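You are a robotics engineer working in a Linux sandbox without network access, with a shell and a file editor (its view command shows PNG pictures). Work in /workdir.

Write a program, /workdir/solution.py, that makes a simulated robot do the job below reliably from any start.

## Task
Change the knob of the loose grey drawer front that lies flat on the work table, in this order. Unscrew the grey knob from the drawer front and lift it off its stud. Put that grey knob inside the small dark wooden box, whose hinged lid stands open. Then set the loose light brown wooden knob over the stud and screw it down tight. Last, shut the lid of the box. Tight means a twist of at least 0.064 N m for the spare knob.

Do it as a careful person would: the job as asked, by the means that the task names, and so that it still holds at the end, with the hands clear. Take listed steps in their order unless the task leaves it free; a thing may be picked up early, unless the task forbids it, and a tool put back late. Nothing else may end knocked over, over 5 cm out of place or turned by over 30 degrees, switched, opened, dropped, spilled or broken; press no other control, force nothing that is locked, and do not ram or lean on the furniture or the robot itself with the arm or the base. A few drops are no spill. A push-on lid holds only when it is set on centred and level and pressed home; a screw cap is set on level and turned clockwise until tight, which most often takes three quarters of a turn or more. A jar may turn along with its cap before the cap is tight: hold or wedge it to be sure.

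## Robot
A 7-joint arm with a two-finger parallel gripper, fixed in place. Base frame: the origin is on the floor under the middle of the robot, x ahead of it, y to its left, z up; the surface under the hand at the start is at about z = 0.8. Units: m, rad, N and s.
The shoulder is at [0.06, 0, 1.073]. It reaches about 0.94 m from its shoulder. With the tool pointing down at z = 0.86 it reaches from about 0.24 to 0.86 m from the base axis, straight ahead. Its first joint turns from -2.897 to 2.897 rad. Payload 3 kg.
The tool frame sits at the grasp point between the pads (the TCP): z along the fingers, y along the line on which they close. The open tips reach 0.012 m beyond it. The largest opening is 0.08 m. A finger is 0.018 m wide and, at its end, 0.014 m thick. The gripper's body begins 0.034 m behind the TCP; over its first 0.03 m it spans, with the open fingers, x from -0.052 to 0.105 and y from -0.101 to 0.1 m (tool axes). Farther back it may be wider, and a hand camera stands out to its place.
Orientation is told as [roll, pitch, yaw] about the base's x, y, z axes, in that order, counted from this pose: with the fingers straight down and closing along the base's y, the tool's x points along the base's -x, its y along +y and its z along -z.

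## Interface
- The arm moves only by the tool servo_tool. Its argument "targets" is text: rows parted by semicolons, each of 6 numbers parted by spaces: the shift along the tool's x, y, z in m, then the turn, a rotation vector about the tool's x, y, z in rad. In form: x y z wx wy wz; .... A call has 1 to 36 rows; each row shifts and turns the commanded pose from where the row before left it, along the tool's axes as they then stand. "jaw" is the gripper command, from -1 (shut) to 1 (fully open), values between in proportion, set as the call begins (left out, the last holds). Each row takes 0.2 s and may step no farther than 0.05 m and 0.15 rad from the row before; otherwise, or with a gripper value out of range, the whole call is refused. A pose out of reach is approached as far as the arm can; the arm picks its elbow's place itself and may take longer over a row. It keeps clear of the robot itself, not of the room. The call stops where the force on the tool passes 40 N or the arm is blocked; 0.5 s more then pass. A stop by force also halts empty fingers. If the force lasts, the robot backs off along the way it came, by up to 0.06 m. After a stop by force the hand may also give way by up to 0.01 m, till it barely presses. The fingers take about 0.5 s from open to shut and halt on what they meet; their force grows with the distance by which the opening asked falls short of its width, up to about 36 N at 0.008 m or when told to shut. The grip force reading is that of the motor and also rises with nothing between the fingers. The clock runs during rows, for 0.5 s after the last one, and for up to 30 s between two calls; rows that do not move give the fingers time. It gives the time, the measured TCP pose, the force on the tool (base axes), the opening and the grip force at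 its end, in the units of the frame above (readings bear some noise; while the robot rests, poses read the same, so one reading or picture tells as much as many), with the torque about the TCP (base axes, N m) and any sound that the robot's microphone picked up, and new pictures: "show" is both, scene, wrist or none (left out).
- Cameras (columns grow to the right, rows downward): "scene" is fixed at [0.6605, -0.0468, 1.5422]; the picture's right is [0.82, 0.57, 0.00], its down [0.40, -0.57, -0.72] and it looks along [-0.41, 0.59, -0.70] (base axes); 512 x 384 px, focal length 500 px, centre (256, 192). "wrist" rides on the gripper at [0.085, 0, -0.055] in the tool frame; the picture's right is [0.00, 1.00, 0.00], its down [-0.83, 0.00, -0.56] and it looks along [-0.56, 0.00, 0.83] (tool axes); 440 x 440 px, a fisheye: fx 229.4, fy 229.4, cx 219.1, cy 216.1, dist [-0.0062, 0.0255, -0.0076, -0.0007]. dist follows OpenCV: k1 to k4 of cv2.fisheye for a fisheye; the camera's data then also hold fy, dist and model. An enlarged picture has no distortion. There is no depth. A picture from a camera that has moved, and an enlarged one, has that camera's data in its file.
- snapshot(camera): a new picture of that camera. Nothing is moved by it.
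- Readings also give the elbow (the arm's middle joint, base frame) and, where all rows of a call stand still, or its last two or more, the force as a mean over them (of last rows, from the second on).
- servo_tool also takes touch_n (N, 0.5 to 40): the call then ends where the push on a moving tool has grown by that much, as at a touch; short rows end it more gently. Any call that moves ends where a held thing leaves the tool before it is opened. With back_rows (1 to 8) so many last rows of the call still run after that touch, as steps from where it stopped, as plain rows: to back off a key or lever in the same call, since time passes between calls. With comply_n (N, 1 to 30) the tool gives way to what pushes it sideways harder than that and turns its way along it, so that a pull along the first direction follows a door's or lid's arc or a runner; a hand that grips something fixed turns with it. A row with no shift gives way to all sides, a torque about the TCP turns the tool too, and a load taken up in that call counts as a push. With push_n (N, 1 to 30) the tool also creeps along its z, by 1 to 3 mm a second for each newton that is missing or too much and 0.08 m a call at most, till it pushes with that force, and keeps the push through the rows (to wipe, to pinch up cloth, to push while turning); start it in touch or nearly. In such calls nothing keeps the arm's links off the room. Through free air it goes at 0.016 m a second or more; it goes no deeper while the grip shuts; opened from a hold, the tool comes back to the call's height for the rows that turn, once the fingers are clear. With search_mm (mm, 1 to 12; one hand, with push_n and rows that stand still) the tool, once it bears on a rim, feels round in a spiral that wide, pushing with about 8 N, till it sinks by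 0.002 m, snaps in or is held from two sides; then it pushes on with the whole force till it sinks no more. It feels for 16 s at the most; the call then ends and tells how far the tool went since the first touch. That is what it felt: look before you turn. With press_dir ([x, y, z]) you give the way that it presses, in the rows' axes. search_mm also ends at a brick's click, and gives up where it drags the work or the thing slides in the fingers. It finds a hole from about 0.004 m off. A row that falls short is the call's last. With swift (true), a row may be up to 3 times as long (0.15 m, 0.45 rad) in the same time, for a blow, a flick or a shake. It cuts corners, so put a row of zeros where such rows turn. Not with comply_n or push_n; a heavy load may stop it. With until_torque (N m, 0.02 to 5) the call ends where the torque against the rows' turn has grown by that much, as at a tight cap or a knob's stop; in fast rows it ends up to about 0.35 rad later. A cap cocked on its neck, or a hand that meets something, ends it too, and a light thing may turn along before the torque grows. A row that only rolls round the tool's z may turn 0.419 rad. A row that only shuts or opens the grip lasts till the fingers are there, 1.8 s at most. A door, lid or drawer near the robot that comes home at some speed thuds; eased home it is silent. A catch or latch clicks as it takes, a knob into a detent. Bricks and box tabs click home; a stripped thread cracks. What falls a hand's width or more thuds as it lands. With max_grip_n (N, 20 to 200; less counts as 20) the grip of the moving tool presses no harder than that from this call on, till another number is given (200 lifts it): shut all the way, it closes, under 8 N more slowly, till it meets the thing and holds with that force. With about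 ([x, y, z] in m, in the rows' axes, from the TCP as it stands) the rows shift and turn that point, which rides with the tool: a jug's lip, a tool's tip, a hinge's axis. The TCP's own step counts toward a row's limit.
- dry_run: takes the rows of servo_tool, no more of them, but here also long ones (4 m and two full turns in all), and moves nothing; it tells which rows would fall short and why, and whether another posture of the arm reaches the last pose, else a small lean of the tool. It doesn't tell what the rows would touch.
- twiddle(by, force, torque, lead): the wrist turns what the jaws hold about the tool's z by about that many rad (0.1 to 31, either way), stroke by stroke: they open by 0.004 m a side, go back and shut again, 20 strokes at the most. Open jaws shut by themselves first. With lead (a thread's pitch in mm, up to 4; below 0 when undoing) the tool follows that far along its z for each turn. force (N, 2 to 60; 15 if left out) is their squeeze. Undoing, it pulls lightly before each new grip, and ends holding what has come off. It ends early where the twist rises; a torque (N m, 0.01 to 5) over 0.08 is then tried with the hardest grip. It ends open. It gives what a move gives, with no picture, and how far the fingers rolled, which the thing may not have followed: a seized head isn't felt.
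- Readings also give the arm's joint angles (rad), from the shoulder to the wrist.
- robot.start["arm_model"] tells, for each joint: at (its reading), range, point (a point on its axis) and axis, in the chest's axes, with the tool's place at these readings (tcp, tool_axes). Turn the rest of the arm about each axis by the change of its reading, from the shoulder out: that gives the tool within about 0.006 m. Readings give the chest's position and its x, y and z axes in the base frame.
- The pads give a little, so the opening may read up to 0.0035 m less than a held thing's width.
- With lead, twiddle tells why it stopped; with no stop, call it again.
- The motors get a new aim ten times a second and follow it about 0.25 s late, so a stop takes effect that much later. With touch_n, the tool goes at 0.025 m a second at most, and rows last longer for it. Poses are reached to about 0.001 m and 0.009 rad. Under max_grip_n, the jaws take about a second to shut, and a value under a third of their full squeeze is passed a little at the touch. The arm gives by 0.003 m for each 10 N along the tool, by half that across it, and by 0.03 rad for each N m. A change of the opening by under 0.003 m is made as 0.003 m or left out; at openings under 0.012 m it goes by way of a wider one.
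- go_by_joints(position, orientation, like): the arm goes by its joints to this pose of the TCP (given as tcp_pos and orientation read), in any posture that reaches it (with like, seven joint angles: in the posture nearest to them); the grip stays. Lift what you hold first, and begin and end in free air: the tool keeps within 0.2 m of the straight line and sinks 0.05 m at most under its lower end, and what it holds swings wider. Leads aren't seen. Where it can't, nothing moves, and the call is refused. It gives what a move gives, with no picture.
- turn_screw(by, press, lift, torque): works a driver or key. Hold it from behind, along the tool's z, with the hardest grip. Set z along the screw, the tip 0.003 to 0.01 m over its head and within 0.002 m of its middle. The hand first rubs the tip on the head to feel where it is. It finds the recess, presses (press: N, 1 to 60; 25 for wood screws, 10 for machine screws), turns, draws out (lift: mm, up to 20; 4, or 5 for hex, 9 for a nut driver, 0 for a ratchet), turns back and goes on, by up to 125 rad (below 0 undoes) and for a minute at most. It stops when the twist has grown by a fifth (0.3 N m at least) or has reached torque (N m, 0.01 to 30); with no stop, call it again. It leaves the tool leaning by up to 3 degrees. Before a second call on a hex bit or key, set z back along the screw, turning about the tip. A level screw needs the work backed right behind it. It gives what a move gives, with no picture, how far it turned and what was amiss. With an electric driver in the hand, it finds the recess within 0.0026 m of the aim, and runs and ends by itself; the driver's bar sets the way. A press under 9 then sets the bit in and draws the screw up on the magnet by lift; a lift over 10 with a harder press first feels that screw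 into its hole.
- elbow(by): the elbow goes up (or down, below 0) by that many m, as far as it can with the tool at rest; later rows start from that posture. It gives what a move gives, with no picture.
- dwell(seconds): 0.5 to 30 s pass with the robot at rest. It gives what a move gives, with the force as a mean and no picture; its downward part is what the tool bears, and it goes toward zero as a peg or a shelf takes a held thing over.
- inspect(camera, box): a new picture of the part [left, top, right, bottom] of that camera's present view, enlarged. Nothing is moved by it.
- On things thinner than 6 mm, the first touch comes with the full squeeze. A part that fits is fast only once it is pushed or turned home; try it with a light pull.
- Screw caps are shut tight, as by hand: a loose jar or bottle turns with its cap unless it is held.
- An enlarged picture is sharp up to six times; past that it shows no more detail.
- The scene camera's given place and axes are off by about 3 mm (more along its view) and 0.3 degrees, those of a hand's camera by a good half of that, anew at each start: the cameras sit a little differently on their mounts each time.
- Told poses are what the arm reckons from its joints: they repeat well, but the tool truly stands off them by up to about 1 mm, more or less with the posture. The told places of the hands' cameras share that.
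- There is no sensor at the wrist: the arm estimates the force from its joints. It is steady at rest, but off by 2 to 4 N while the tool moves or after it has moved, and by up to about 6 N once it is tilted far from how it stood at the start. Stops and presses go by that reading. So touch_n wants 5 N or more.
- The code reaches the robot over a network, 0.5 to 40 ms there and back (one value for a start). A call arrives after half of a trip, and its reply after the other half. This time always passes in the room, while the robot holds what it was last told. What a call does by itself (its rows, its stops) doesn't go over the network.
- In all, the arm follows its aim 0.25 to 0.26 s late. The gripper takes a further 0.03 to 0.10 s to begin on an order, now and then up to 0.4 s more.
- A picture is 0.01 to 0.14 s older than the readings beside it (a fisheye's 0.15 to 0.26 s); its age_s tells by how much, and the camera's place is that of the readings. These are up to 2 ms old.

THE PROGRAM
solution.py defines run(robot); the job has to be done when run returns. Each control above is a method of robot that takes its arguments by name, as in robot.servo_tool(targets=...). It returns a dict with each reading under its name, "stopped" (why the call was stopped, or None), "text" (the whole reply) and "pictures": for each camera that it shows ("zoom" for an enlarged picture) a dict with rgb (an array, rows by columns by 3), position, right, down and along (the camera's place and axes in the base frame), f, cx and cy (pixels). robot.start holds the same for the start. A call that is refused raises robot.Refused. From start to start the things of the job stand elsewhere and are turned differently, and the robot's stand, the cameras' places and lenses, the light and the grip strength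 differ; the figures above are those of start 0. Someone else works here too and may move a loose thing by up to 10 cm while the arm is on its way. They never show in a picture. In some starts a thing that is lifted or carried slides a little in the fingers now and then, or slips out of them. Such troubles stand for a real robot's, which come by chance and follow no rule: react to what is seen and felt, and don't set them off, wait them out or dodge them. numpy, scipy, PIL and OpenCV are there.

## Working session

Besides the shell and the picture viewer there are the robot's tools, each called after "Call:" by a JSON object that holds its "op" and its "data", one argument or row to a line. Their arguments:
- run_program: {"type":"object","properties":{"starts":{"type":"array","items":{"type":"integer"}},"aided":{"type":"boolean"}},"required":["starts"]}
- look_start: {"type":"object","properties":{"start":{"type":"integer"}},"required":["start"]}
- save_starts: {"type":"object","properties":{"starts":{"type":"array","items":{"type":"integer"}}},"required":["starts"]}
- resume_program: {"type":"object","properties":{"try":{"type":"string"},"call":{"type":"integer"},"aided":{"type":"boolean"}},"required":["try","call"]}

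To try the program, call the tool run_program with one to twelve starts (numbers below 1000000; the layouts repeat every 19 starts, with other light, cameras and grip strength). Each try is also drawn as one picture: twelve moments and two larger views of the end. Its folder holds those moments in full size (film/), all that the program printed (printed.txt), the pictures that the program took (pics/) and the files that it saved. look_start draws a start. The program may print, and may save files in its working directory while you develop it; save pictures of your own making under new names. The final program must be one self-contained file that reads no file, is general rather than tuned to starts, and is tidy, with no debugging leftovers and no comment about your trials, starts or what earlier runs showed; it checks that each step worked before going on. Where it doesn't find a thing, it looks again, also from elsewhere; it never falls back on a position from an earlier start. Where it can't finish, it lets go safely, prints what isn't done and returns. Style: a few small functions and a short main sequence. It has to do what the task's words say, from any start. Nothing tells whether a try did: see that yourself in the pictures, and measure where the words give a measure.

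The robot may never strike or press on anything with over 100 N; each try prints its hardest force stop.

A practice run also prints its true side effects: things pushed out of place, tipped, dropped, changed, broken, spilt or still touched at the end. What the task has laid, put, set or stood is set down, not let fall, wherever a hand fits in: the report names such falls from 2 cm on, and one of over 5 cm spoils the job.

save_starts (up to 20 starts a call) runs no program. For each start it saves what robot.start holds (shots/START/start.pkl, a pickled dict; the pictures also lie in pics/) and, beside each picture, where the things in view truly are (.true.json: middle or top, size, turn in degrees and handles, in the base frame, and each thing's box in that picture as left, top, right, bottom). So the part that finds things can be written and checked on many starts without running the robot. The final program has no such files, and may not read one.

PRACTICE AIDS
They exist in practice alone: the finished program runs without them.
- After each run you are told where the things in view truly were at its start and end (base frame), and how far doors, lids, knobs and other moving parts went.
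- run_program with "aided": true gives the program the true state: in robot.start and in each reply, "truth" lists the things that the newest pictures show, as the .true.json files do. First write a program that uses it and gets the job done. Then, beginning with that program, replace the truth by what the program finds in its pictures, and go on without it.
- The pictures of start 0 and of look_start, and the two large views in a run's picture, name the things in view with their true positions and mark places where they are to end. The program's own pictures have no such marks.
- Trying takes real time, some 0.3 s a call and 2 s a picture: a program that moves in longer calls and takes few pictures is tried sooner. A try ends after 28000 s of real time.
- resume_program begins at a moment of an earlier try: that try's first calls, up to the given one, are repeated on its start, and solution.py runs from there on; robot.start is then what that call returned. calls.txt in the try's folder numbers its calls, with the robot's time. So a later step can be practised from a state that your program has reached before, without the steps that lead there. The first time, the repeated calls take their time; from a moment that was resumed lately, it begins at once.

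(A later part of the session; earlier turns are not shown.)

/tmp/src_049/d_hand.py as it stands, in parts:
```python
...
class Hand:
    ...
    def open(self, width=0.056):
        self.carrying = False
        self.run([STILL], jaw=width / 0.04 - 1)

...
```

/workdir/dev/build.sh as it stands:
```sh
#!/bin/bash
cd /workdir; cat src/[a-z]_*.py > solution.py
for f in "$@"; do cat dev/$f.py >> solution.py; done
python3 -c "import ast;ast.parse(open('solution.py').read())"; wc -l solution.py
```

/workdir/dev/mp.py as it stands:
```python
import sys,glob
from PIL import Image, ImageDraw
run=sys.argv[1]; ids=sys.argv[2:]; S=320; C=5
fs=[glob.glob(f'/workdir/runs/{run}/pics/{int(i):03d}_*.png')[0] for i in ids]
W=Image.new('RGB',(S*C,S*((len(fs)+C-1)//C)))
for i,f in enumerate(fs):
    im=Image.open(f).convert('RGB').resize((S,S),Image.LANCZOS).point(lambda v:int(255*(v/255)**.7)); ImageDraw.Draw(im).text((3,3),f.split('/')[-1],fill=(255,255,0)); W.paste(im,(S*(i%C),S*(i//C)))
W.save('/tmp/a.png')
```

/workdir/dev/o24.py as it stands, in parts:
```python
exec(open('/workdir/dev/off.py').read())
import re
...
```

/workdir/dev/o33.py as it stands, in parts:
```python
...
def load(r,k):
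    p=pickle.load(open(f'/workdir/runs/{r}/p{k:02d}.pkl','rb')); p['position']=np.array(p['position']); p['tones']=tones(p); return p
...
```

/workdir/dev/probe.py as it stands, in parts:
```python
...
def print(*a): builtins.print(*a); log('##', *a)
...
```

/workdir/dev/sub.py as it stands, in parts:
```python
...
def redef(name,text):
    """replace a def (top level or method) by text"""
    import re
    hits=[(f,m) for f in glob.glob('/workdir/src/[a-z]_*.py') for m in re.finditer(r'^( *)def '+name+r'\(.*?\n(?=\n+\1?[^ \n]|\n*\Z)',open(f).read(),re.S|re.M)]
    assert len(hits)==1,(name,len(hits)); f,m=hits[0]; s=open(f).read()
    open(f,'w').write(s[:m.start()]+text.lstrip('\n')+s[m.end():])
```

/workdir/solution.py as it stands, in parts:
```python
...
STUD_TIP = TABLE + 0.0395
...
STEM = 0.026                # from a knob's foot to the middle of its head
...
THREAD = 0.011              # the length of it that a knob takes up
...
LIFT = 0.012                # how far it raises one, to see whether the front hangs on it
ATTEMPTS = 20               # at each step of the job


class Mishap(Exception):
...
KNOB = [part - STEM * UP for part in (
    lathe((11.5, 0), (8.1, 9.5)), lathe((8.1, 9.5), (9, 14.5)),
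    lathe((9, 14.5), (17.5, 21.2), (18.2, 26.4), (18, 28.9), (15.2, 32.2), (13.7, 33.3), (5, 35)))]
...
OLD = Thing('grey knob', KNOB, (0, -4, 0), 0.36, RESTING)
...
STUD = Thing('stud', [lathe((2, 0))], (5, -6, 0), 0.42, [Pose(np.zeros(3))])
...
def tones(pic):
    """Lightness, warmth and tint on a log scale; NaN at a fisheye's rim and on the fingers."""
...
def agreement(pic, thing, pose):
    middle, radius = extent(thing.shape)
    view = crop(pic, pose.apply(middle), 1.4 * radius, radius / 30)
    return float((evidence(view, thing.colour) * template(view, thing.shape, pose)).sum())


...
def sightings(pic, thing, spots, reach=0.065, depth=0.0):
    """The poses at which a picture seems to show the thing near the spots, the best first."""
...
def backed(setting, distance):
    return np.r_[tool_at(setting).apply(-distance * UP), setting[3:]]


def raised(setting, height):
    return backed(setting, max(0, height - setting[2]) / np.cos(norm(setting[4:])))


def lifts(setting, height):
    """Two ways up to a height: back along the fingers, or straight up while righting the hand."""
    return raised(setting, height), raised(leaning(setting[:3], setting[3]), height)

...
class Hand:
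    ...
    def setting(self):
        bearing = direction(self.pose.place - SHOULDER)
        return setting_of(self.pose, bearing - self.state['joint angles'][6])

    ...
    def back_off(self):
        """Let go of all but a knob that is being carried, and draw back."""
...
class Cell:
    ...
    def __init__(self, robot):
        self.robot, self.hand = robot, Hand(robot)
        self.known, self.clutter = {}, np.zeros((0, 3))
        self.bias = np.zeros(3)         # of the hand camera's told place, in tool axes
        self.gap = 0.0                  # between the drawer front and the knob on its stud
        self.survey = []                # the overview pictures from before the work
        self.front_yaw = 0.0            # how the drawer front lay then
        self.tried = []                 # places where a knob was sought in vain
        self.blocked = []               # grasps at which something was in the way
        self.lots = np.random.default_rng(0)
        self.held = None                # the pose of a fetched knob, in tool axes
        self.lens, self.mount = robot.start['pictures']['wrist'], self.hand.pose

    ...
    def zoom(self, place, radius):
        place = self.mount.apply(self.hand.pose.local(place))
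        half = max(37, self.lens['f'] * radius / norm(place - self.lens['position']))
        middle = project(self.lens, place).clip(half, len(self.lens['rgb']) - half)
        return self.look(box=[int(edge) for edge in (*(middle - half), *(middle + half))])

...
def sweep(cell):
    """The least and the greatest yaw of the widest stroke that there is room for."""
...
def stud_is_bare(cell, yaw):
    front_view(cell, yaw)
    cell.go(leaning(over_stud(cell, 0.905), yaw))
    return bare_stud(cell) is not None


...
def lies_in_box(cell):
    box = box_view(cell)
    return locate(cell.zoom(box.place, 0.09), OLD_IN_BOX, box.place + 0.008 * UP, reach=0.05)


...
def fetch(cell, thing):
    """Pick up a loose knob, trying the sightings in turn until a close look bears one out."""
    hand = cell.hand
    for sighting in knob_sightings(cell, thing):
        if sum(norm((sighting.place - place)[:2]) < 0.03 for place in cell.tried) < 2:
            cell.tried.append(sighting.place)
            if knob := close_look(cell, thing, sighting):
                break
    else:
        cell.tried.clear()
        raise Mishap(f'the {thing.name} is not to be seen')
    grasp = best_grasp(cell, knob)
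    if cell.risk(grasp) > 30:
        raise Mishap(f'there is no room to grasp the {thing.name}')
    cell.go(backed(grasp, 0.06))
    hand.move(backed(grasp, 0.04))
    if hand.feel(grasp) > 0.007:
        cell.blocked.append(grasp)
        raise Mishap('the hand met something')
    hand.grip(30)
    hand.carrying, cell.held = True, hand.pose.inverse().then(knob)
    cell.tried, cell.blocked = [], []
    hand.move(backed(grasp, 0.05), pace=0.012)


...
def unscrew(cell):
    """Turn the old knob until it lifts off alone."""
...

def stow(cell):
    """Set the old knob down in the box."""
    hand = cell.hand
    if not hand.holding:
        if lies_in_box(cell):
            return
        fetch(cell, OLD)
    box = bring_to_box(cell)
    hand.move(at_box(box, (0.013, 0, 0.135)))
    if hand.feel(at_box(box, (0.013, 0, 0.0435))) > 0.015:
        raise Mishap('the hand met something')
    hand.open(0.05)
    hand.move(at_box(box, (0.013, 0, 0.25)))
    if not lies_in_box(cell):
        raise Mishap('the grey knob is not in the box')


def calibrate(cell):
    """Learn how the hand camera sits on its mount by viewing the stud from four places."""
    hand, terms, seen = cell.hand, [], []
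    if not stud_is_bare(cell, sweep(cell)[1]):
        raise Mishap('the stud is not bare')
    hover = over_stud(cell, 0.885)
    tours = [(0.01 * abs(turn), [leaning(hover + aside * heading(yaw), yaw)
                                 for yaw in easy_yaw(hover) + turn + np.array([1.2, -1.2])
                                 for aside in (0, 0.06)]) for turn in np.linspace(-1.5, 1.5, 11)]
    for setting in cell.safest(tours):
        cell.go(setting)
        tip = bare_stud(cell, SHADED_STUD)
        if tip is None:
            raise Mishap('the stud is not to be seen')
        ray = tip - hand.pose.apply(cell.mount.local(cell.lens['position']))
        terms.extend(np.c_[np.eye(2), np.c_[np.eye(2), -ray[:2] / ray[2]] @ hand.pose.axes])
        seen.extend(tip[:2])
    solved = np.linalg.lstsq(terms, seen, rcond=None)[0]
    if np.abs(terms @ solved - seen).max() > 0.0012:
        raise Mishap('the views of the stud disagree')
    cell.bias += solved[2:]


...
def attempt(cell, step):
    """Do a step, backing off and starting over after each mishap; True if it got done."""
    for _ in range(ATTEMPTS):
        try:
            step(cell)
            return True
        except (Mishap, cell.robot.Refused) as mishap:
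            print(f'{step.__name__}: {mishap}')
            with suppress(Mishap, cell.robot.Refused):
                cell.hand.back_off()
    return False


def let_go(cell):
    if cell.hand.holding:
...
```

View /tmp/a.png

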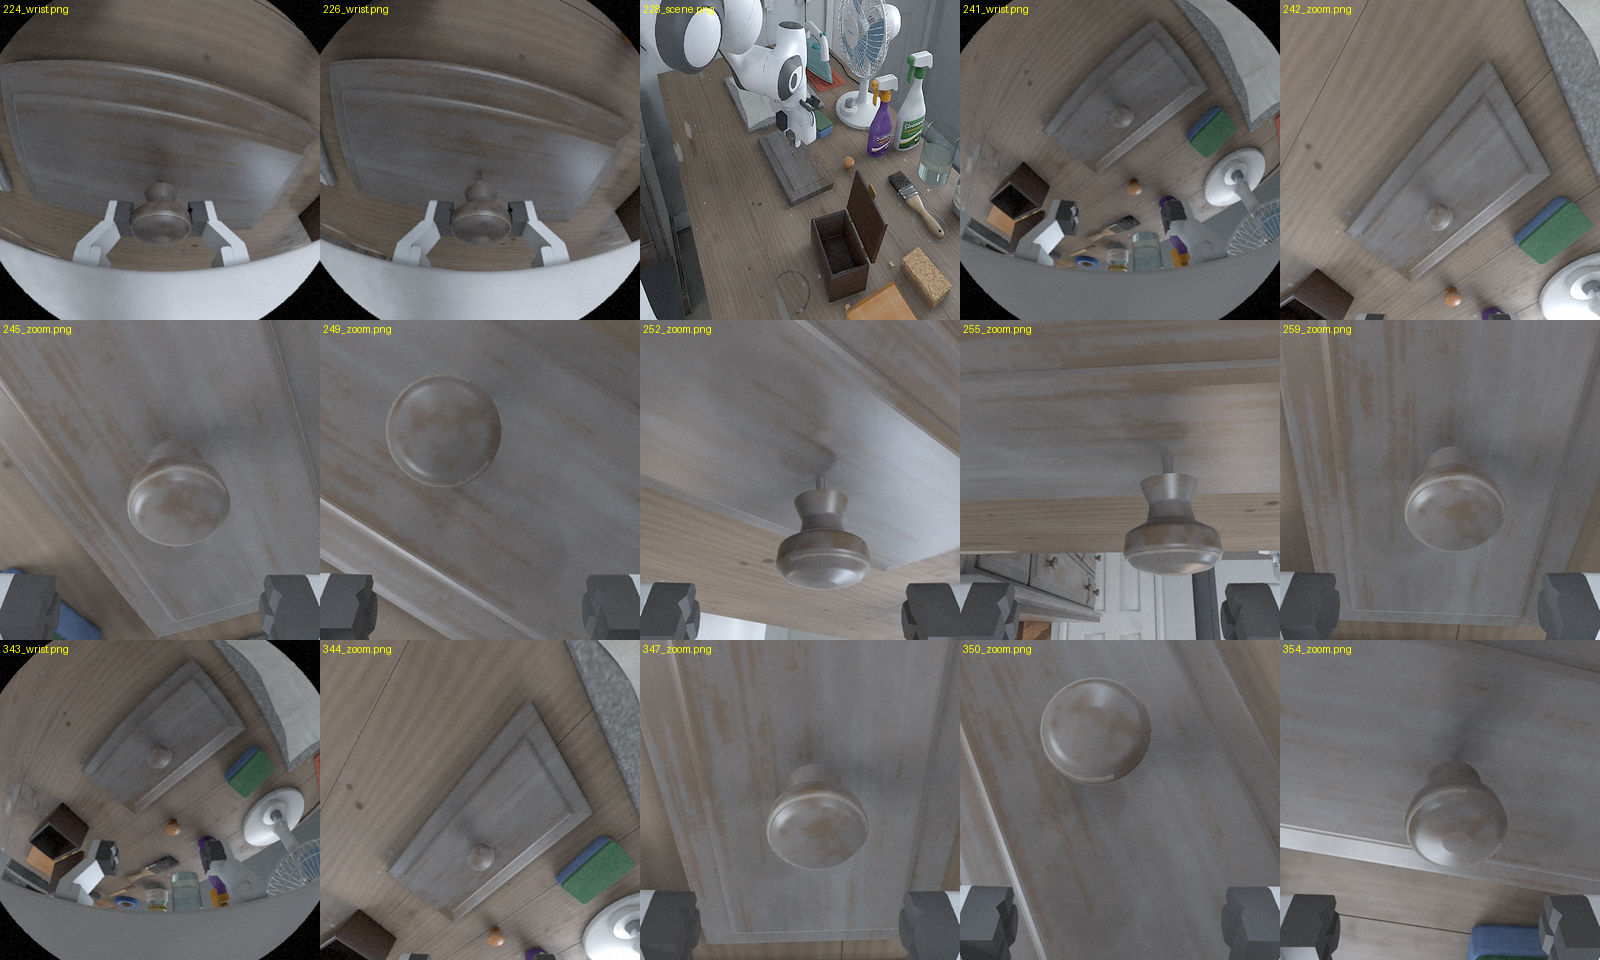

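```bash
cd /workdir; ls runs/049_start710/pics | grep png | sort -n | awk -F_ '$1>425 && $1<690' | tr '\n' ' '; python3 - <<'EOF'
import json,glob,numpy as np
fs=sorted(glob.glob('/workdir/runs/049_start710/pics/*.json'),key=lambda f:int(f.split('/')[-1].split('_')[0]))
for f in fs:
    i=int(f.split('/')[-1].split('_')[0])
    if 445<=i<=680:
        p=json.load(open(f))
        if p['position'][2]<1.2: print(i,np.round(p['position'],3),np.round(p['along'],2))
EOF
python3 dev/mp.py 049_start710 449 499 505 511 556 607 613 619 625 641 647 653 660 673 674
```

```text
429_wrist.png 430_zoom.png 431_zoom.png 432_zoom.png 435_wrist.png 436_zoom.png 437_zoom.png 438_zoom.png 445_wrist.png 446_zoom.png 449_wrist.png 450_zoom.png 454_zoom.png 457_zoom.png 460_zoom.png 463_zoom.png 466_zoom.png 469_zoom.png 473_zoom.png 476_zoom.png 480_zoom.png 483_zoom.png 486_zoom.png 490_zoom.png 493_zoom.png 496_zoom.png 499_wrist.png 500_zoom.png 501_zoom.png 502_zoom.png 505_wrist.png 506_zoom.png 507_zoom.png 508_zoom.png 511_wrist.png 512_zoom.png 513_zoom.png 515_zoom.png 518_wrist.png 519_zoom.png 520_zoom.png 521_zoom.png 524_wrist.png 525_zoom.png 526_zoom.png 527_zoom.png 530_wrist.png 531_zoom.png 532_zoom.png 533_zoom.png 536_wrist.png 537_zoom.png 538_zoom.png 539_zoom.png 542_wrist.png 543_zoom.png 544_zoom.png 545_zoom.png 551_wrist.png 552_zoom.png 556_wrist.png 557_zoom.png 560_zoom.png 563_zoom.png 566_zoom.png 569_zoom.png 572_zoom.png 575_zoom.png 579_zoom.png 582_zoom.png 585_zoom.png 588_zoom.png 591_zoom.png 595_zoom.png 600_zoom.png 604_zoom.png 607_wrist.png 608_zoom.png 609_zoom.png 610_zoom.png 613_wrist.png 614_zoom.png 615_zoom.png 616_zoom.png 619_wrist.png 620_zoom.png 621_zoom.png 622_zoom.png 625_wrist.png 626_zoom.png 627_zoom.png 628_zoom.png 633_zoom.png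 637_zoom.png 641_wrist.png 642_zoom.png 643_zoom.png 644_zoom.png 647_wrist.png 648_zoom.png 649_zoom.png 650_zoom.png 653_wrist.png 654_zoom.png 655_zoom.png 656_zoom.png 660_wrist.png 661_zoom.png 662_zoom.png 663_zoom.png 669_wrist.png 670_zoom.png 673_wrist.png 674_scene.png 678_wrist.png 679_zoom.png 682_zoom.png 685_zoom.png 688_zoom.png 445 [ 0.544 -0.057  1.107] [ 0.55 -0.1  -0.83]
446 [ 0.544 -0.057  1.107] [ 0.55 -0.1  -0.83]
449 [0.537 0.349 1.097] [ 0.37 -0.42 -0.83]
450 [0.537 0.349 1.097] [ 0.37 -0.42 -0.83]
454 [0.594 0.195 0.971] [ 0.02  0.56 -0.83]
457 [0.598 0.311 0.99 ] [-0.06 -0.08 -1.  ]
460 [0.498 0.258 0.962] [ 0.62  0.15 -0.77]
463 [0.684 0.25  0.961] [-0.62  0.19 -0.76]
466 [0.577 0.198 0.97 ] [ 0.14  0.55 -0.82]
469 [0.594 0.298 0.99 ] [-0. -0. -1.]
473 [0.689 0.383 0.92 ] [-0.63 -0.55 -0.55]
476 [0.733 0.29  0.894] [-0.93  0.07 -0.37]
480 [0.591 0.432 0.99 ] [-0.07  0.07 -1.  ]
483 [0.671 0.349 0.92 ] [-0.58  0.61 -0.54]
486 [0.569 0.352 0.933] [ 0.78  0.06 -0.63]
490 [0.749 0.376 0.958] [-0.16 -0.11 -0.98]
493 [0.749 0.377 0.958] [-0.16 -0.11 -0.98]
496 [0.693 0.237 0.892] [ 0.19  0.82 -0.54]
551 [ 0.544 -0.057  1.106] [ 0.55 -0.1  -0.83]
552 [ 0.544 -0.057  1.106] [ 0.55 -0.1  -0.83]
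556 [0.524 0.336 1.097] [ 0.44 -0.34 -0.83]
557 [0.524 0.336 1.097] [ 0.44 -0.34 -0.83]
560 [0.561 0.204 0.972] [ 0.23  0.51 -0.83]
563 [0.596 0.299 0.99 ] [-0. -0. -1.]
566 [0.692 0.384 0.92 ] [-0.63 -0.56 -0.54]
569 [0.735 0.292 0.894] [-0.93  0.08 -0.37]
572 [0.603 0.196 0.971] [-0.04  0.56 -0.83]
575 [0.599 0.327 0.988] [-0.08 -0.19 -0.98]
579 [0.508 0.251 0.971] [ 0.53  0.19 -0.82]
582 [0.68  0.251 0.962] [-0.61  0.19 -0.76]
585 [0.718 0.185 0.99 ] [ 0.1   0.02 -0.99]
588 [0.605 0.172 0.92 ] [ 0.84  0.11 -0.54]
591 [0.723 0.215 0.989] [ 0.07 -0.19 -0.98]
595 [0.69  0.322 0.895] [ 0.28 -0.89 -0.37]
600 [0.707 0.451 0.921] [-0.83 -0.09 -0.54]
604 [0.551 0.436 0.986] [ 0.2   0.01 -0.98]
633 [0.703 0.319 0.926] [ 0.62  0.18 -0.76]
637 [0.864 0.371 0.938] [-0.47 -0.17 -0.87]
669 [ 0.544 -0.057  1.106] [ 0.56 -0.1  -0.83]
670 [ 0.544 -0.057  1.106] [ 0.56 -0.1  -0.83]
673 [0.521 0.33  1.096] [ 0.48 -0.3  -0.83]
```

View /tmp/a.png

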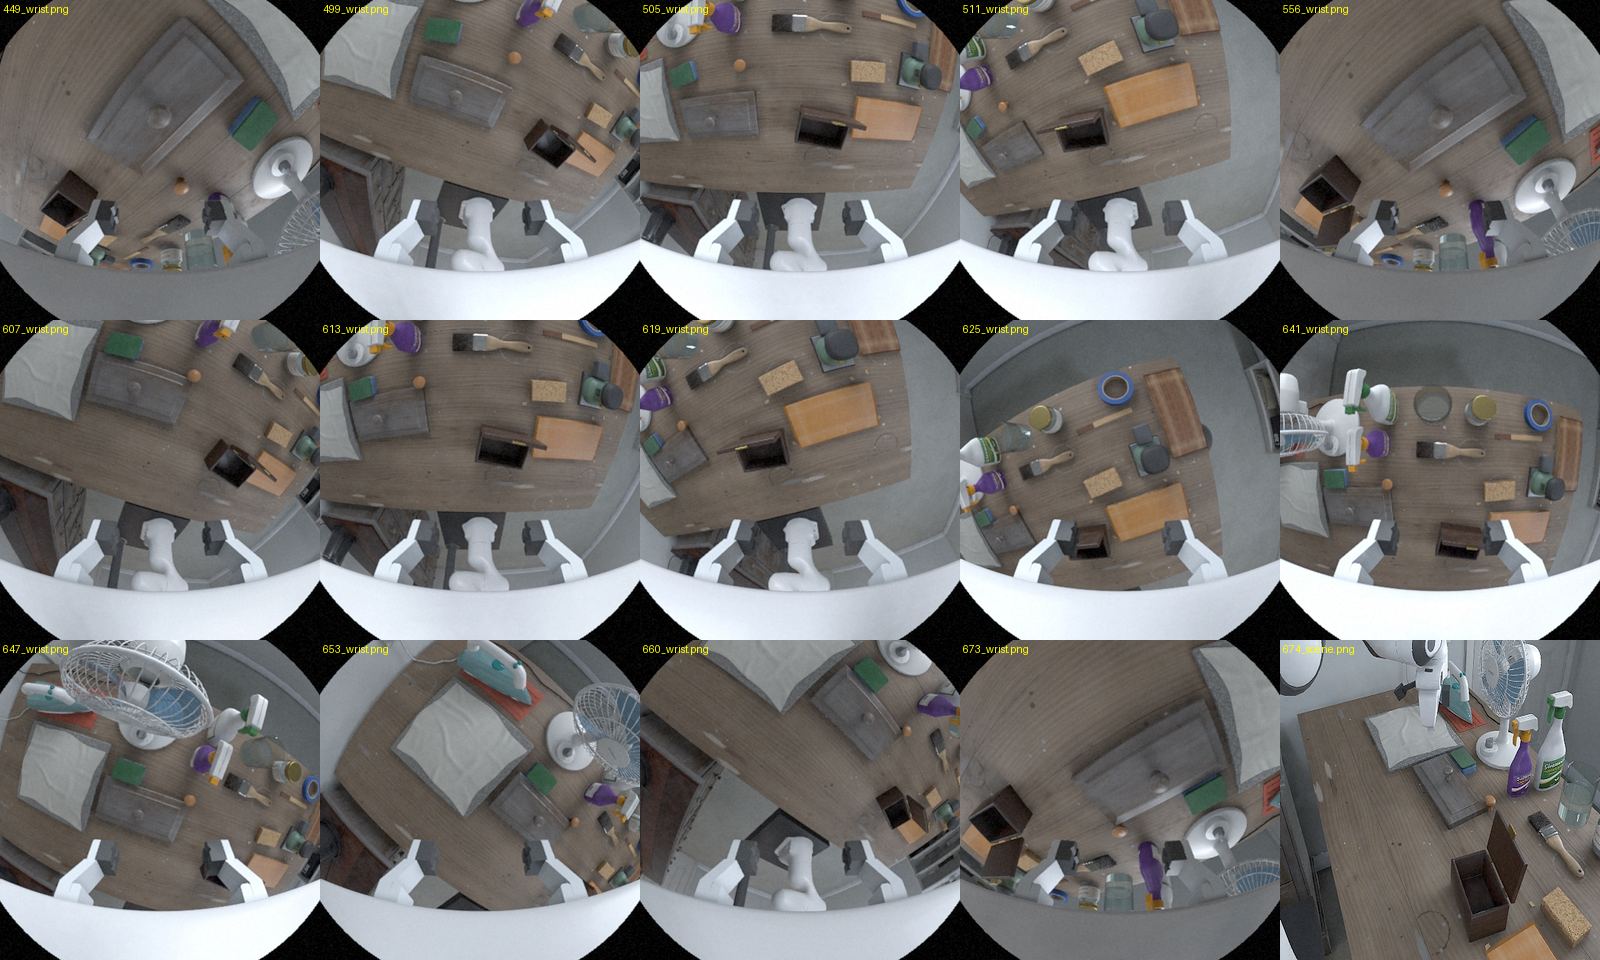

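```bash
cd /workdir; python3 dev/mp.py 049_start710 560 563 566 569 572 575 579 582 585 588 591 595 600 604 633; python3 - <<'EOF'
import sys,json,numpy as np
sys.path.insert(0,'/workdir')
from solution import *
M = np.array([[0, 1, 0], [-.83, 0, -.56], [-.56, 0, .83]]); M /= norm(M, axis=1)[:, None]
knob=np.vstack(KNOB)+np.array([.59,.285,STUD_TIP+STEM])
for i in (560,563,566,569,572,575,579,582,585,588,591,595,600,604):
    p=json.load(open(f'/workdir/runs/049_start710/pics/{i}_zoom.json'))
    print(i,np.round(p['position'],3))
EOF
sed -n '505,552p' runs/049_start710/calls.txt | tr '\n' ';'
```

```text
560 [0.561 0.204 0.972]
563 [0.596 0.299 0.99 ]
566 [0.692 0.384 0.92 ]
569 [0.735 0.292 0.894]
572 [0.603 0.196 0.971]
575 [0.599 0.327 0.988]
579 [0.508 0.251 0.971]
582 [0.68  0.251 0.962]
585 [0.718 0.185 0.99 ]
588 [0.605 0.172 0.92 ]
591 [0.723 0.215 0.989]
595 [0.69  0.322 0.895]
600 [0.707 0.451 0.921]
604 [0.551 0.436 0.986]
505 850.4 s servo_tool;506 850.4 s snapshot;507 852.0 s inspect;508 859.1 s servo_tool;509 860.3 s servo_tool;510 860.3 s inspect;511 864.2 s servo_tool;512 865.4 s servo_tool;513 865.4 s inspect;514 873.4 s servo_tool;515 874.5 s servo_tool;516 874.6 s inspect;517 879.0 s servo_tool;518 880.1 s servo_tool;519 880.1 s inspect;520 884.8 s servo_tool;521 885.9 s servo_tool;522 885.9 s inspect;523 890.4 s servo_tool;524 891.5 s servo_tool;525 891.5 s inspect;526 896.1 s servo_tool;527 897.2 s servo_tool;528 897.2 s inspect;529 903.3 s servo_tool;530 904.4 s servo_tool;531 904.4 s inspect;532 908.5 s servo_tool;533 909.6 s servo_tool;534 909.6 s inspect;535 917.2 s servo_tool;536 918.3 s servo_tool;537 918.3 s inspect;538 924.5 s servo_tool;539 925.6 s servo_tool;540 925.6 s inspect;541 934.7 s servo_tool;542 936.2 s servo_tool;543 937.3 s servo_tool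;544 937.3 s inspect;545 946.1 s servo_tool;546 949.0 s servo_tool;547 950.2 s servo_tool;548 950.2 s inspect;549 958.7 s servo_tool;550 960.5 s servo_tool;551 961.6 s servo_tool;552 961.7 s inspect;
```

View /tmp/a.png

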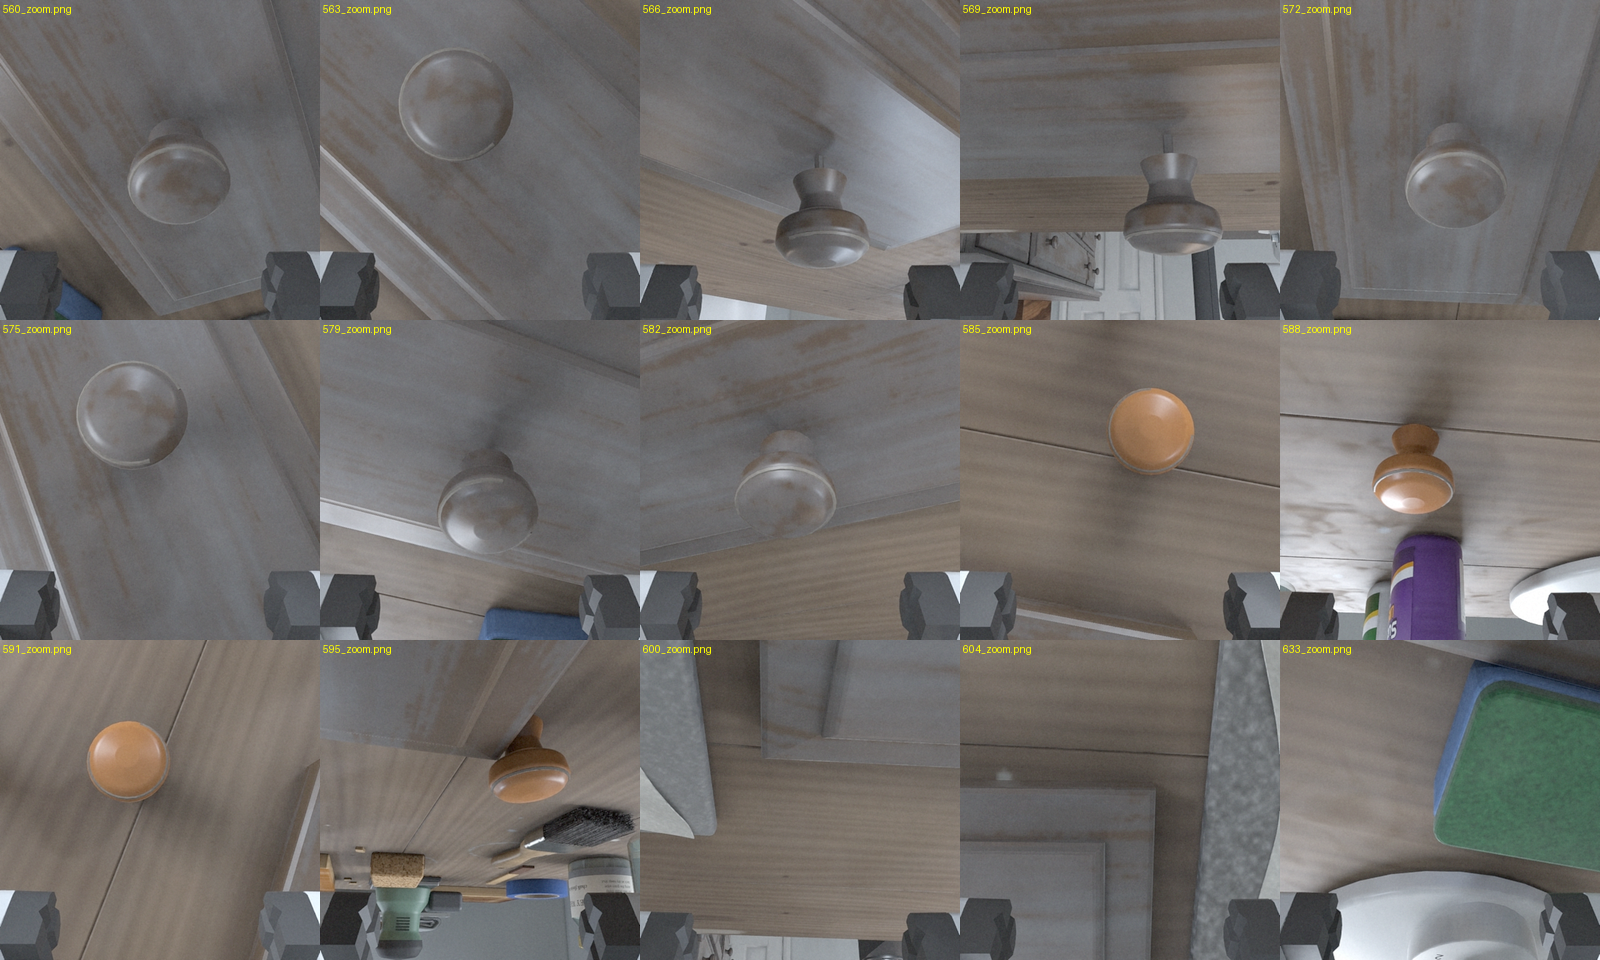

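```bash
cd /workdir; python3 - <<'EOF'
import sys; sys.path.insert(0,'/workdir/dev'); from sub import *
redef('raised','''
def raised(setting, height):
    """Backed up to a height, and further if the hand leans so far that its body hangs lower."""
    lean = norm(setting[4:])
    lowest = setting[2] - max(0, 0.107 * np.sin(lean) - 0.046 * np.cos(lean))
    return backed(setting, max(0, height - lowest) / np.cos(lean))
''')
sub('''def stow(cell):
    """Set the old knob down in the box."""
    hand = cell.hand
    if not hand.holding:
        if lies_in_box(cell):
            return
        fetch(cell, OLD)
''','''def retrieve(cell):
    """Pick up the old knob after a slip: it may have fallen back on its stud, or anywhere else."""
    try:
        unscrew(cell)
    except Mishap:
        cell.hand.back_off()
    if not cell.hand.holding:
        fetch(cell, OLD)


def stow(cell):
    """Set the old knob down in the box."""
    hand = cell.hand
    if not hand.holding:
        if lies_in_box(cell):
            return
        retrieve(cell)
''')
sub('''ATTEMPTS = 20               # at each step of the job
''','''ATTEMPTS = 20               # at each step of the job
SEARCHES = 5                # of the whole table, for a knob that is not found
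''')
sub('''        self.tried = []                 # places where a knob was sought in vain
''','''        self.tried = []                 # places where a knob was sought in vain
        self.searches = 0               # of the whole table, in vain
''')
sub('''        cell.tried.clear()
        raise Mishap''','''        cell.tried, cell.searches = [], cell.searches + 1
        raise Mishap''')
sub('''    cell.tried, cell.blocked = [], []
''','''    cell.tried, cell.blocked, cell.searches = [], [], 0
''')
sub('''                cell.hand.back_off()
    return False
''','''                cell.hand.back_off()
        if cell.searches >= SEARCHES:
            break
    return False
''')
EOF
dev/build.sh; awk 'length>100' solution.py
cat > /tmp/t2.py <<'EOF'
import sys,glob,json; sys.path.insert(0,'/workdir')
from solution import *
from PIL import Image
def load(f):
    p=json.load(open(f[:-4]+'.json')); p['rgb']=np.array(Image.open(f).convert('RGB')); p['position']=np.array(p['position']); p['tones']=tones(p); return p
for run,xy in (('049_start701',(.287,.619)),('049_start700',(.286,.619)),('049_start702',(.286,.689))):
    fs=sorted(glob.glob(f'/workdir/runs/{run}/pics/*zoom.png'),key=lambda f:int(f.split('/')[-1].split('_')[0]))
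    for f in fs[2:11]:
        p=load(f); tip=np.r_[xy,STUD_TIP]
        s=sightings(p,STUD._replace(least=0),[tip],reach=.014)
        print(run,f.split('/')[-1],np.round(p['position'],3),[(round(agreement(p,STUD,q),2),np.round((q.place-tip)[:2]*1000,1)) for q in s[:1]])
EOF
python3 /tmp/t2.py; ls runs/049_start703/pics | grep png | sort -n | sed -n 18,70p | tr '\n' ' '
```

```text
1205 solution.py
049_start701 250_zoom.png [0.335 0.69  0.962] [(0.32, array([ 1.8, -2.3]))]
049_start701 260_zoom.png [0.334 0.69  0.961] [(0.39, array([ 1.7, -2.4]))]
049_start701 269_zoom.png [0.333 0.69  0.962] [(0.38, array([ 1.4, -2.3]))]
049_start701 279_zoom.png [0.319 0.697 0.961] [(0.49, array([ 1.6, -2.4]))]
049_start701 282_zoom.png [0.374 0.602 0.941] [(0.88, array([ 1.1, -1.6]))]
049_start701 285_zoom.png [0.315 0.613 0.941] [(0.93, array([ 1.1, -1.7]))]
049_start701 288_zoom.png [0.219 0.572 0.941] [(0.91, array([ 2.5, -1.3]))]
049_start701 291_zoom.png [0.27  0.603 0.941] [(0.59, array([ 2.5, -1.7]))]
049_start701 298_zoom.png [0.341 0.686 0.961] [(0.13, array([-12.4,  -0.1]))]
049_start700 250_zoom.png [0.327 0.69  0.962] [(0.5, array([-2.6, -3.1]))]
049_start700 253_zoom.png [0.347 0.674 0.941] [(0.13, array([-14.8,  -1.4]))]
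049_start700 262_zoom.png [0.327 0.69  0.961] [(0.49, array([-2.5, -2.9]))]
049_start700 266_zoom.png [0.368 0.602 0.94 ] [(0.89, array([-3.1, -2.9]))]
049_start700 269_zoom.png [0.308 0.612 0.941] [(0.92, array([-1.8, -3.2]))]
049_start700 272_zoom.png [0.211 0.571 0.941] [(0.88, array([-2.5, -3. ]))]
049_start700 275_zoom.png [0.262 0.604 0.941] [(0.64, array([-3.5, -2.4]))]
049_start700 282_zoom.png [0.326 0.69  0.961] [(0.56, array([-2.3, -3. ]))]
049_start700 285_zoom.png [0.456 0.575 0.944] []
049_start702 247_zoom.png [0.324 0.768 0.96 ] [(0.76, array([-0.9,  0.3]))]
049_start702 251_zoom.png [0.344 0.751 0.942] [(0.15, array([-14. ,   3.2]))]
049_start702 260_zoom.png [0.324 0.767 0.961] [(0.79, array([-1.1,  0.3]))]
049_start702 263_zoom.png [0.368 0.681 0.941] [(0.85, array([-1.7,  2.9]))]
049_start702 267_zoom.png [0.309 0.689 0.94 ] [(0.89, array([-1.6,  2.4]))]
049_start702 270_zoom.png [0.213 0.644 0.94 ] [(0.92, array([3.4, 3.7]))]
049_start702 273_zoom.png [0.262 0.678 0.941] [(0.87, array([2.3, 3.7]))]
049_start702 280_zoom.png [0.325 0.769 0.963] [(0.81, array([-0.9,  0.2]))]
049_start702 283_zoom.png [0.504 0.742 0.967] []
212_wrist.png 214_wrist.png 224_wrist.png 226_wrist.png 228_scene.png 235_wrist.png 237_zoom.png 240_wrist.png 241_zoom.png 245_zoom.png 249_zoom.png 254_zoom.png 257_zoom.png 260_wrist.png 261_zoom.png 262_zoom.png 263_zoom.png 268_zoom.png 281_wrist.png 282_zoom.png 285_wrist.png 286_zoom.png 290_zoom.png 294_zoom.png 297_zoom.png 300_zoom.png 303_wrist.png 304_zoom.png 305_zoom.png 306_zoom.png 311_zoom.png 321_wrist.png 322_zoom.png 326_wrist.png 327_zoom.png 331_wrist.png 332_zoom.png 333_zoom.png 334_zoom.png 337_zoom.png 348_wrist.png 349_zoom.png 352_wrist.png 353_zoom.png 357_wrist.png 358_zoom.png 359_zoom.png 360_zoom.png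 364_wrist.png 365_zoom.png 366_zoom.png 367_zoom.png 370_wrist.png 
```

View /workdir/runs/049_start703/film.png

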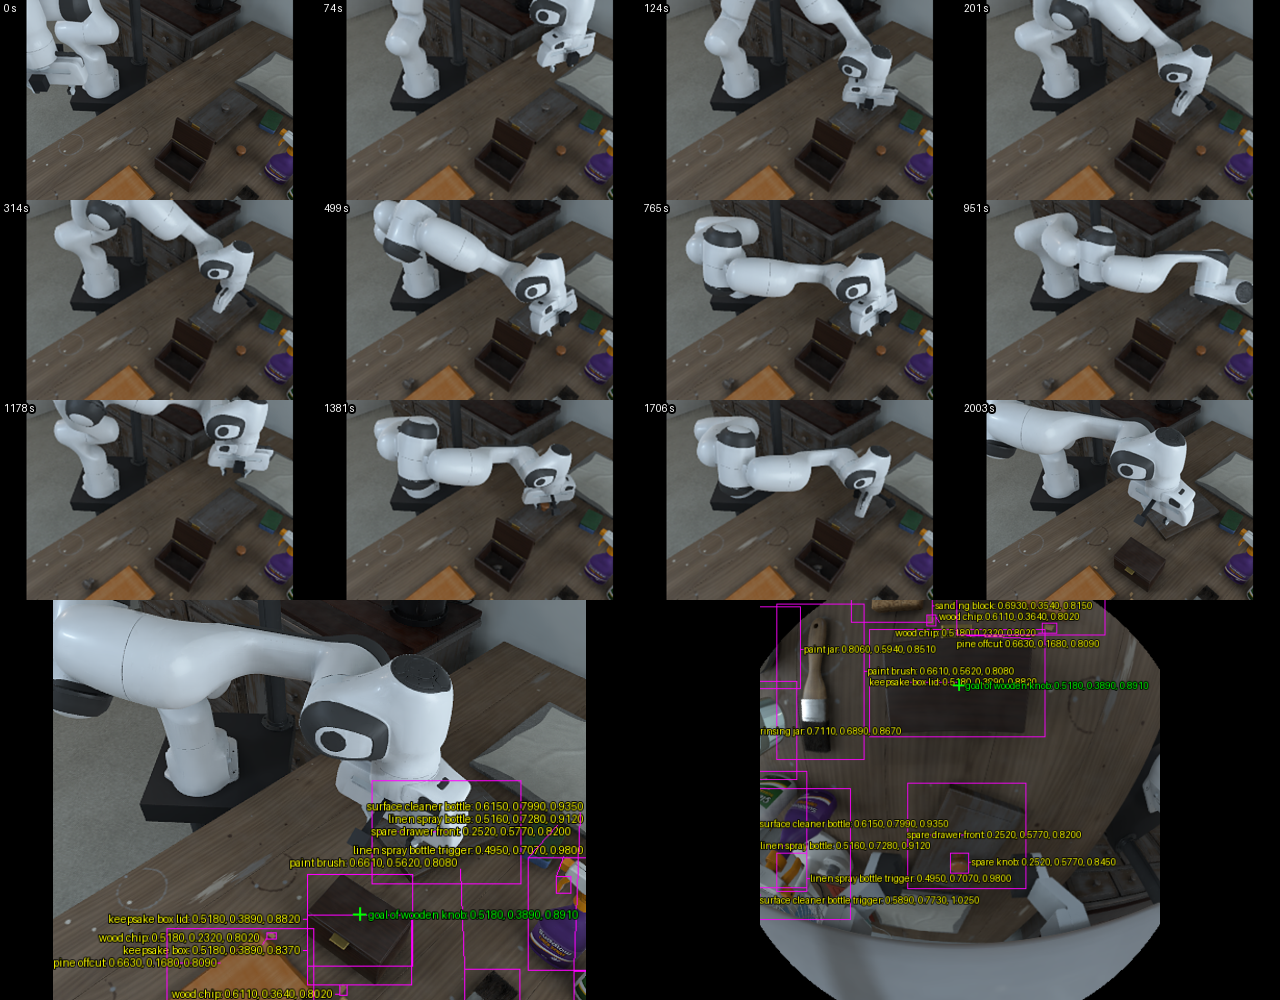

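```bash
cd /workdir; python3 - <<'EOF'
import sys; sys.path.insert(0,'/workdir/dev'); from sub import *
sub("    if not stud_is_bare(cell, sweep(cell)[1]):\n","    if not stud_is_bare(cell, cell.lots.uniform(*sweep(cell))):\n")
EOF
sed -i 's|fs = sorted(glob.glob(f./workdir/runs/{run}/pics/\*.png.))|fs = sorted(glob.glob(f"/workdir/runs/{run}/pics/*.png"), key=lambda f: (int(f.split("/")[-1].split("_")[0]), f))|' dev/state.py; grep -n "fs = " dev/state.py | cut -c1-200
dev/build.sh probe state resume; cat >> solution.py <<'EOF'
RUN='049_start710'
SCRIPT='''
cell.gap = THREAD
hand.back_off()
attempt(cell, stow)
attempt(cell, calibrate)
'''
EOF
```

```text
13:    fs = sorted(glob.glob(f"/workdir/runs/{run}/pics/*.png"), key=lambda f: (int(f.split("/")[-1].split("_")[0]), f)); scene = load_pic(fs[2])
1314 solution.py
```

Call:
{"op": "resume_program", "data": {
  "try": "049_start710",
  "call": 199,
  "aided": true
}}

```text
start 710: the program ran to its end; ended at 523 s after 93 calls; force stops 0; side effects: none; picture: runs/050_start710/film.png
truly, at the start (base frame, m): spare drawer front middle [0.59, 0.285, 0.82], turned 90.0 degrees; wooden knob middle [0.59, 0.285, 0.845], turned 90.0 degrees; keepsake box middle [0.558, -0.059, 0.837], turned -100.0 degrees; keepsake box lid middle [0.623, -0.07, 0.925], turned to 100.0 degrees (shut 0.0, open 100.0)
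truly, at the end (base frame, m): spare drawer front middle [0.591, 0.286, 0.82], turned 90.0 degrees; wooden knob middle [0.556, -0.057, 0.823], turned 97.0 degrees; keepsake box middle [0.558, -0.059, 0.837], turned -100.0 degrees; keepsake box lid middle [0.623, -0.07, 0.925], turned to 100.0 degrees (shut 0.0, open 100.0); spare knob middle [0.75, 0.18, 0.817], turned 0.0 degrees; cleaning sponge middle [0.75, 0.39, 0.816]; linen spray bottle trigger middle [0.849, 0.2, 0.98], turned to -0.0 degrees (shut 0.0, open 20.0); linen spray bottle middle [0.88, 0.2, 0.912], turned 0.0 degrees; desk fan speed dial middle [0.89, 0.395, 0.847], turned to 0.0 degrees (shut 0.0, open 120.0); desk fan middle [0.96, 0.395, 0.999], turned -90.0 degrees; desk fan vanes middle [0.918, 0.395, 1.065], turned to 0.0 degrees (shut 0.0, open 180.0); surface cleaner bottle trigger middle [0.963, 0.18, 1.025], turned to -0.0 degrees (shut 0.0, open 20.0); surface cleaner bottle middle [1.0, 0.18, 0.935], turned 0.0 degrees; paint brush middle [0.865, -0.02, 0.808], turned 88.0 degrees; pressing mat middle [0.665, 0.66, 0.806], turned 0.0 degrees; linen dresser mat middle [0.667, 0.662, 0.813], its own corners [[0.504, 0.492, 0.815], [0.8, 0.487, 0.813], [0.816, 0.814, 0.815], [0.52, 0.819, 0.813]], 100% lying open
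truly, parts that move: keepsake box lid turns from 0 (shut) to 100 (open) degrees: 100 at the start, 100 to 100 on the way, 100 at the end; desk fan vanes turns from 0 (shut) to 180 (open) degrees: 0 at the start, 0 to 0 on the way, 0 at the end; linen spray bottle trigger turns from 0 (shut) to 20 (open) degrees: -0 at the start, -0 to -0 on the way, -0 at the end; surface cleaner bottle trigger turns from 0 (shut) to 20 (open) degrees: -0 at the start, -0 to -0 on the way, -0 at the end; desk fan speed dial turns from 0 (shut) to 120 (open) degrees: 0 at the start, 0 to 0 on the way, 0 at the end; sander switch slides from 0 (shut) to 14 (open) mm: 0 at the start, 0 to 0 on the way, 0 at the end
stow: stopped in row 7: the held thing left the tool; the commanded pose is now the measured one
```

```bash
cd /workdir; cut -c1-150 $(ls -d runs/05*_start710 | tail -1)/log.txt | grep -v "n3  " | sed -n 6,90p; dev/build.sh
```

```text
   see box OK 0.74/0.44 err 1.5 -1.5 0.0
   see spare OK 0.83/0.74 err 2.2 -3.6 2.7 tilt 155/0
  2 t368 n1 {'jaw': 0.3999999999999999} [0.5914, 0.2851, 0.8998] [0.0, -0.005, 2.552] F [0.53, 0.78, -0.76] M T -0.17 w 0.0564 q7 -1.955  
===== stow bias [0. 0. 0.]
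   plan 36 risk 0.00 top 1.050 to [ 0.63 -0.07  1.05 -0.18  0.    0.  ] 0.2s
  4 t377 n36  [0.6278, -0.0727, 1.0494] [0.002, 0.002, -0.057] F [0.5, -0.3, -0.7]  T -0.14 w 0.0564 q7 -0.073  
  5 t378 n2  [0.6279, -0.0727, 1.0504] [0.002, 0.002, -0.173] F [0.3, -1.1, -1.1]  T -0.07 w 0.0564 q7 0.042  
  7 pic p01 wrist
   see box OK 0.92/0.49 err 1.8 0.9 0.0
  8 pic p02 zoom
   see inbox NONE 0.19/0.14 err -2.4 -307.0 -29.3 tilt 155/0
   plan 25 risk 0.00 top 0.854 to [ 0.59  0.28  0.85  3.44 -0.    0.  ] 0.0s
   plan 14 risk 0.00 top 1.050 to [ 0.59  0.28  1.04 -0.76  0.    0.  ] 0.0s
  9 t385 n15  [0.5913, 0.2837, 1.0384] [-0.005, -0.002, -0.758] F [-0.2, -0.7, -0.9]  T -0.09 w 0.0564 q7 1.286  
 11 pic p03 wrist
   see front OK 0.85/0.42 err 1.0 -0.7 0.0
   plan 7 risk 0.00 top 1.041 to [ 0.59  0.29  0.91 -0.76  0.    0.  ] 0.0s
 12 t390 n8  [0.5908, 0.286, 0.9044] [0.004, 0.002, -0.758] F [0.6, -0.2, -0.3]  T 0.01 w 0.0564 q7 1.323  
 14 pic p04 zoom
   see stud NONE 0.12/0.00 err -7.4 -10.4 0.0
 15 t395 n13 {'touch_n': 7} [0.5915, 0.2858, 0.8649] [-0.002, 0.0, -0.763] F [0.5, -0.2, 0.6]  T -0.06 w 0.0564 q7 1.346  
 16 t396 n1 {'jaw': -1, 'max_grip_n': 20} [0.5915, 0.2858, 0.865] [-0.002, 0.0, -0.763] F [0.53, -0.2, 0.72] M T -0.03 w 0.0345 q7 1.344  
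 19 pic p05 wrist
 21 pic p06 wrist
   came -0.53
   came 0.70
 23 pic p07 scene
   see box OK 0.91/0.00 err -1.8 6.9 0.0
   plan 21 risk 0.00 top 0.935 to [ 0.53 -0.05  0.94 -0.18  0.    0.  ] 0.1s
 24 t402 n22  [0.5815, 0.2283, 0.9015] [-0.002, -0.002, -0.663] F [1.6, 0.5, 0.0]  T -0.09 w 0.0 q7 1.141  stopped in row 7: the held thing left the t
## stow: stopped in row 7: the held thing left the tool; the commanded pose is now the measured one
 26 t404 n1 {'jaw': 0.3999999999999999} [0.5814, 0.2281, 0.9016] [-0.004, -0.002, -0.663] F [0.19, -0.61, -0.45] M T -0.08 w 0.0562 q7 1.141  
 27 t405 n2  [0.5814, 0.2281, 0.9016] [-0.004, -0.002, -0.663] F [0.19, -0.6, -0.46] M T -0.08 w 0.0562 q7 1.141  
   plan 16 risk 0.00 top 1.050 to [ 0.63 -0.07  1.05 -0.18  0.    0.  ] 0.0s
 28 t409 n17  [0.6288, -0.0714, 1.0497] [0.0, 0.004, -0.185] F [-0.5, 0.0, -0.7]  T -0.04 w 0.0562 q7 0.059  
   MOVED wooden knob [0.591, 0.286, 0.881] -170.0 -> [0.578, 0.249, 0.845] 159.0 90 None
 30 pic p08 wrist
   see box OK 0.93/0.38 err -0.2 0.9 0.0
 31 pic p09 zoom
   see inbox NONE 0.18/0.14 err 11.1 -270.5 -17.3 tilt 155/90
   plan 25 risk 0.00 top 0.854 to [ 0.59  0.29  0.85  3.54 -0.    0.  ] 0.1s
   plan 14 risk 0.00 top 1.050 to [ 0.59  0.29  1.04 -0.66  0.    0.  ] 0.0s
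 32 t416 n15  [0.5936, 0.2864, 1.0409] [0.0, 0.002, -0.665] F [0.5, -2.4, -0.5]  T 0.07 w 0.0562 q7 1.194  
 34 pic p10 wrist
   see front OK 0.83/0.41 err 1.7 -0.5 0.0
   plan 5 risk 0.00 top 1.040 to [ 0.59  0.29  0.91 -0.66  0.    0.  ] 0.0s
 35 t421 n6  [0.5924, 0.2859, 0.9047] [0.0, -0.005, -0.656] F [0.8, -0.4, -0.2]  T -0.02 w 0.0562 q7 1.234  
 37 pic p11 zoom
   see stud OK 0.98/0.00 err 2.8 -1.7 0.0
   plan 25 risk 0.00 top 0.854 to [ 0.59  0.29  0.85  3.54 -0.    0.  ] 0.0s
   plan 7 risk 0.00 top 1.040 to [ 0.59  0.29  1.04 -0.66  0.    0.  ] 0.0s
 38 t424 n8  [0.5924, 0.2853, 1.0407] [0.0, -0.003, -0.656] F [-0.1, -0.6, 0.4]  T -0.1 w 0.0562 q7 1.187  
 40 pic p12 wrist
   see front OK 0.83/0.41 err 2.1 0.1 0.0
 41 pic p13 zoom
   see old OK 0.26/0.24 err 2.3 -2.1 -2.7 tilt 68/90
   plan 2 risk 0.15 top 0.902 to [ 0.57  0.22  0.9   1.08  0.35 -0.19] 0.0s
   plan 18 risk 0.00 top 1.040 to [ 0.57  0.22  0.9   1.08  0.35 -0.19] 0.0s
 42 t434 n19  [0.5657, 0.2206, 0.9019] [0.005, -0.402, 1.081] F [1.0, 0.6, -0.3]  T 0.02 w 0.0562 q7 -1.183  
 44 pic p14 zoom
   see old NONE 0.06/0.00 err -9.7 -17.5 0.0 tilt 0/90
   see old OK 0.28/0.00 err -0.6 0.4 -2.7 tilt 68/90
   see old OK 0.27/0.00 err -1.1 -5.8 2.9 tilt 139/90
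   see old OK 0.22/0.00 err 1.0 -3.8 2.2 tilt 155/90
   see old NONE 0.15/0.00 err 1.9 7.3 0.0 tilt 180/90
   plan 2 risk 0.25 top 0.888 to [ 0.6   0.29  0.89  1.1  -0.71  0.37] 0.0s
   plan 13 risk 0.00 top 0.902 to [ 0.6   0.29  0.89  1.1  -0.71  0.37] 0.0s
 45 t439 n14  [0.5992, 0.286, 0.8874] [0.002, 0.798, 1.093] F [-0.4, -0.3, -0.1]  T 0.09 w 0.0562 q7 -0.396  
 47 pic p15 zoom
   see old NONE 0.16/0.00 err -1.4 0.4 0.0 tilt 0/90
   see old OK 0.22/0.00 err -0.9 -1.0 -2.7 tilt 68/90
   see old NONE 0.15/0.00 err -11.4 2.9 2.9 tilt 139/90
   see old NONE 0.18/0.00 err -2.4 0.1 2.2 tilt 155/90
   see old NONE 0.07/0.00 err -15.0 0.6 0.0 tilt 180/90
   plan 2 risk 0.09 top 0.906 to [ 0.58  0.25  0.91  1.19 -0.09  0.04] 0.0s
   plan 14 risk 0.00 top 0.906 to [ 0.58  0.25  0.91  1.19 -0.09  0.04] 0.1s
 48 t444 n15  [0.5766, 0.2466, 0.9063] [0.002, 0.101, 1.189] F [-0.3, 0.1, -0.7]  T -0.17 w 0.0562 q7 -0.599  
 50 pic p16 zoom
   see old NONE 0.13/0.00 err -5.3 -16.0 0.0 tilt 0/90
   see old NONE 0.16/0.00 err -2.4 -2.7 -2.7 tilt 68/90
   see old OK 0.24/0.00 err -0.8 -1.1 2.9 tilt 139/90
   see old NONE 0.19/0.00 err -1.6 0.3 2.2 tilt 155/90
   see old NONE 0.14/0.00 err -0.0 0.5 0.0 tilt 180/90
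   plan 2 risk 0.00 top 0.896 to [ 0.54  0.24  0.9   0.09  0.05 -0.6 ] 0.1s
   plan 19 risk 0.00 top 0.917 to [ 0.54  0.24  0.9   0.09  0.05 -0.6 ] 0.0s
1205 solution.py
```

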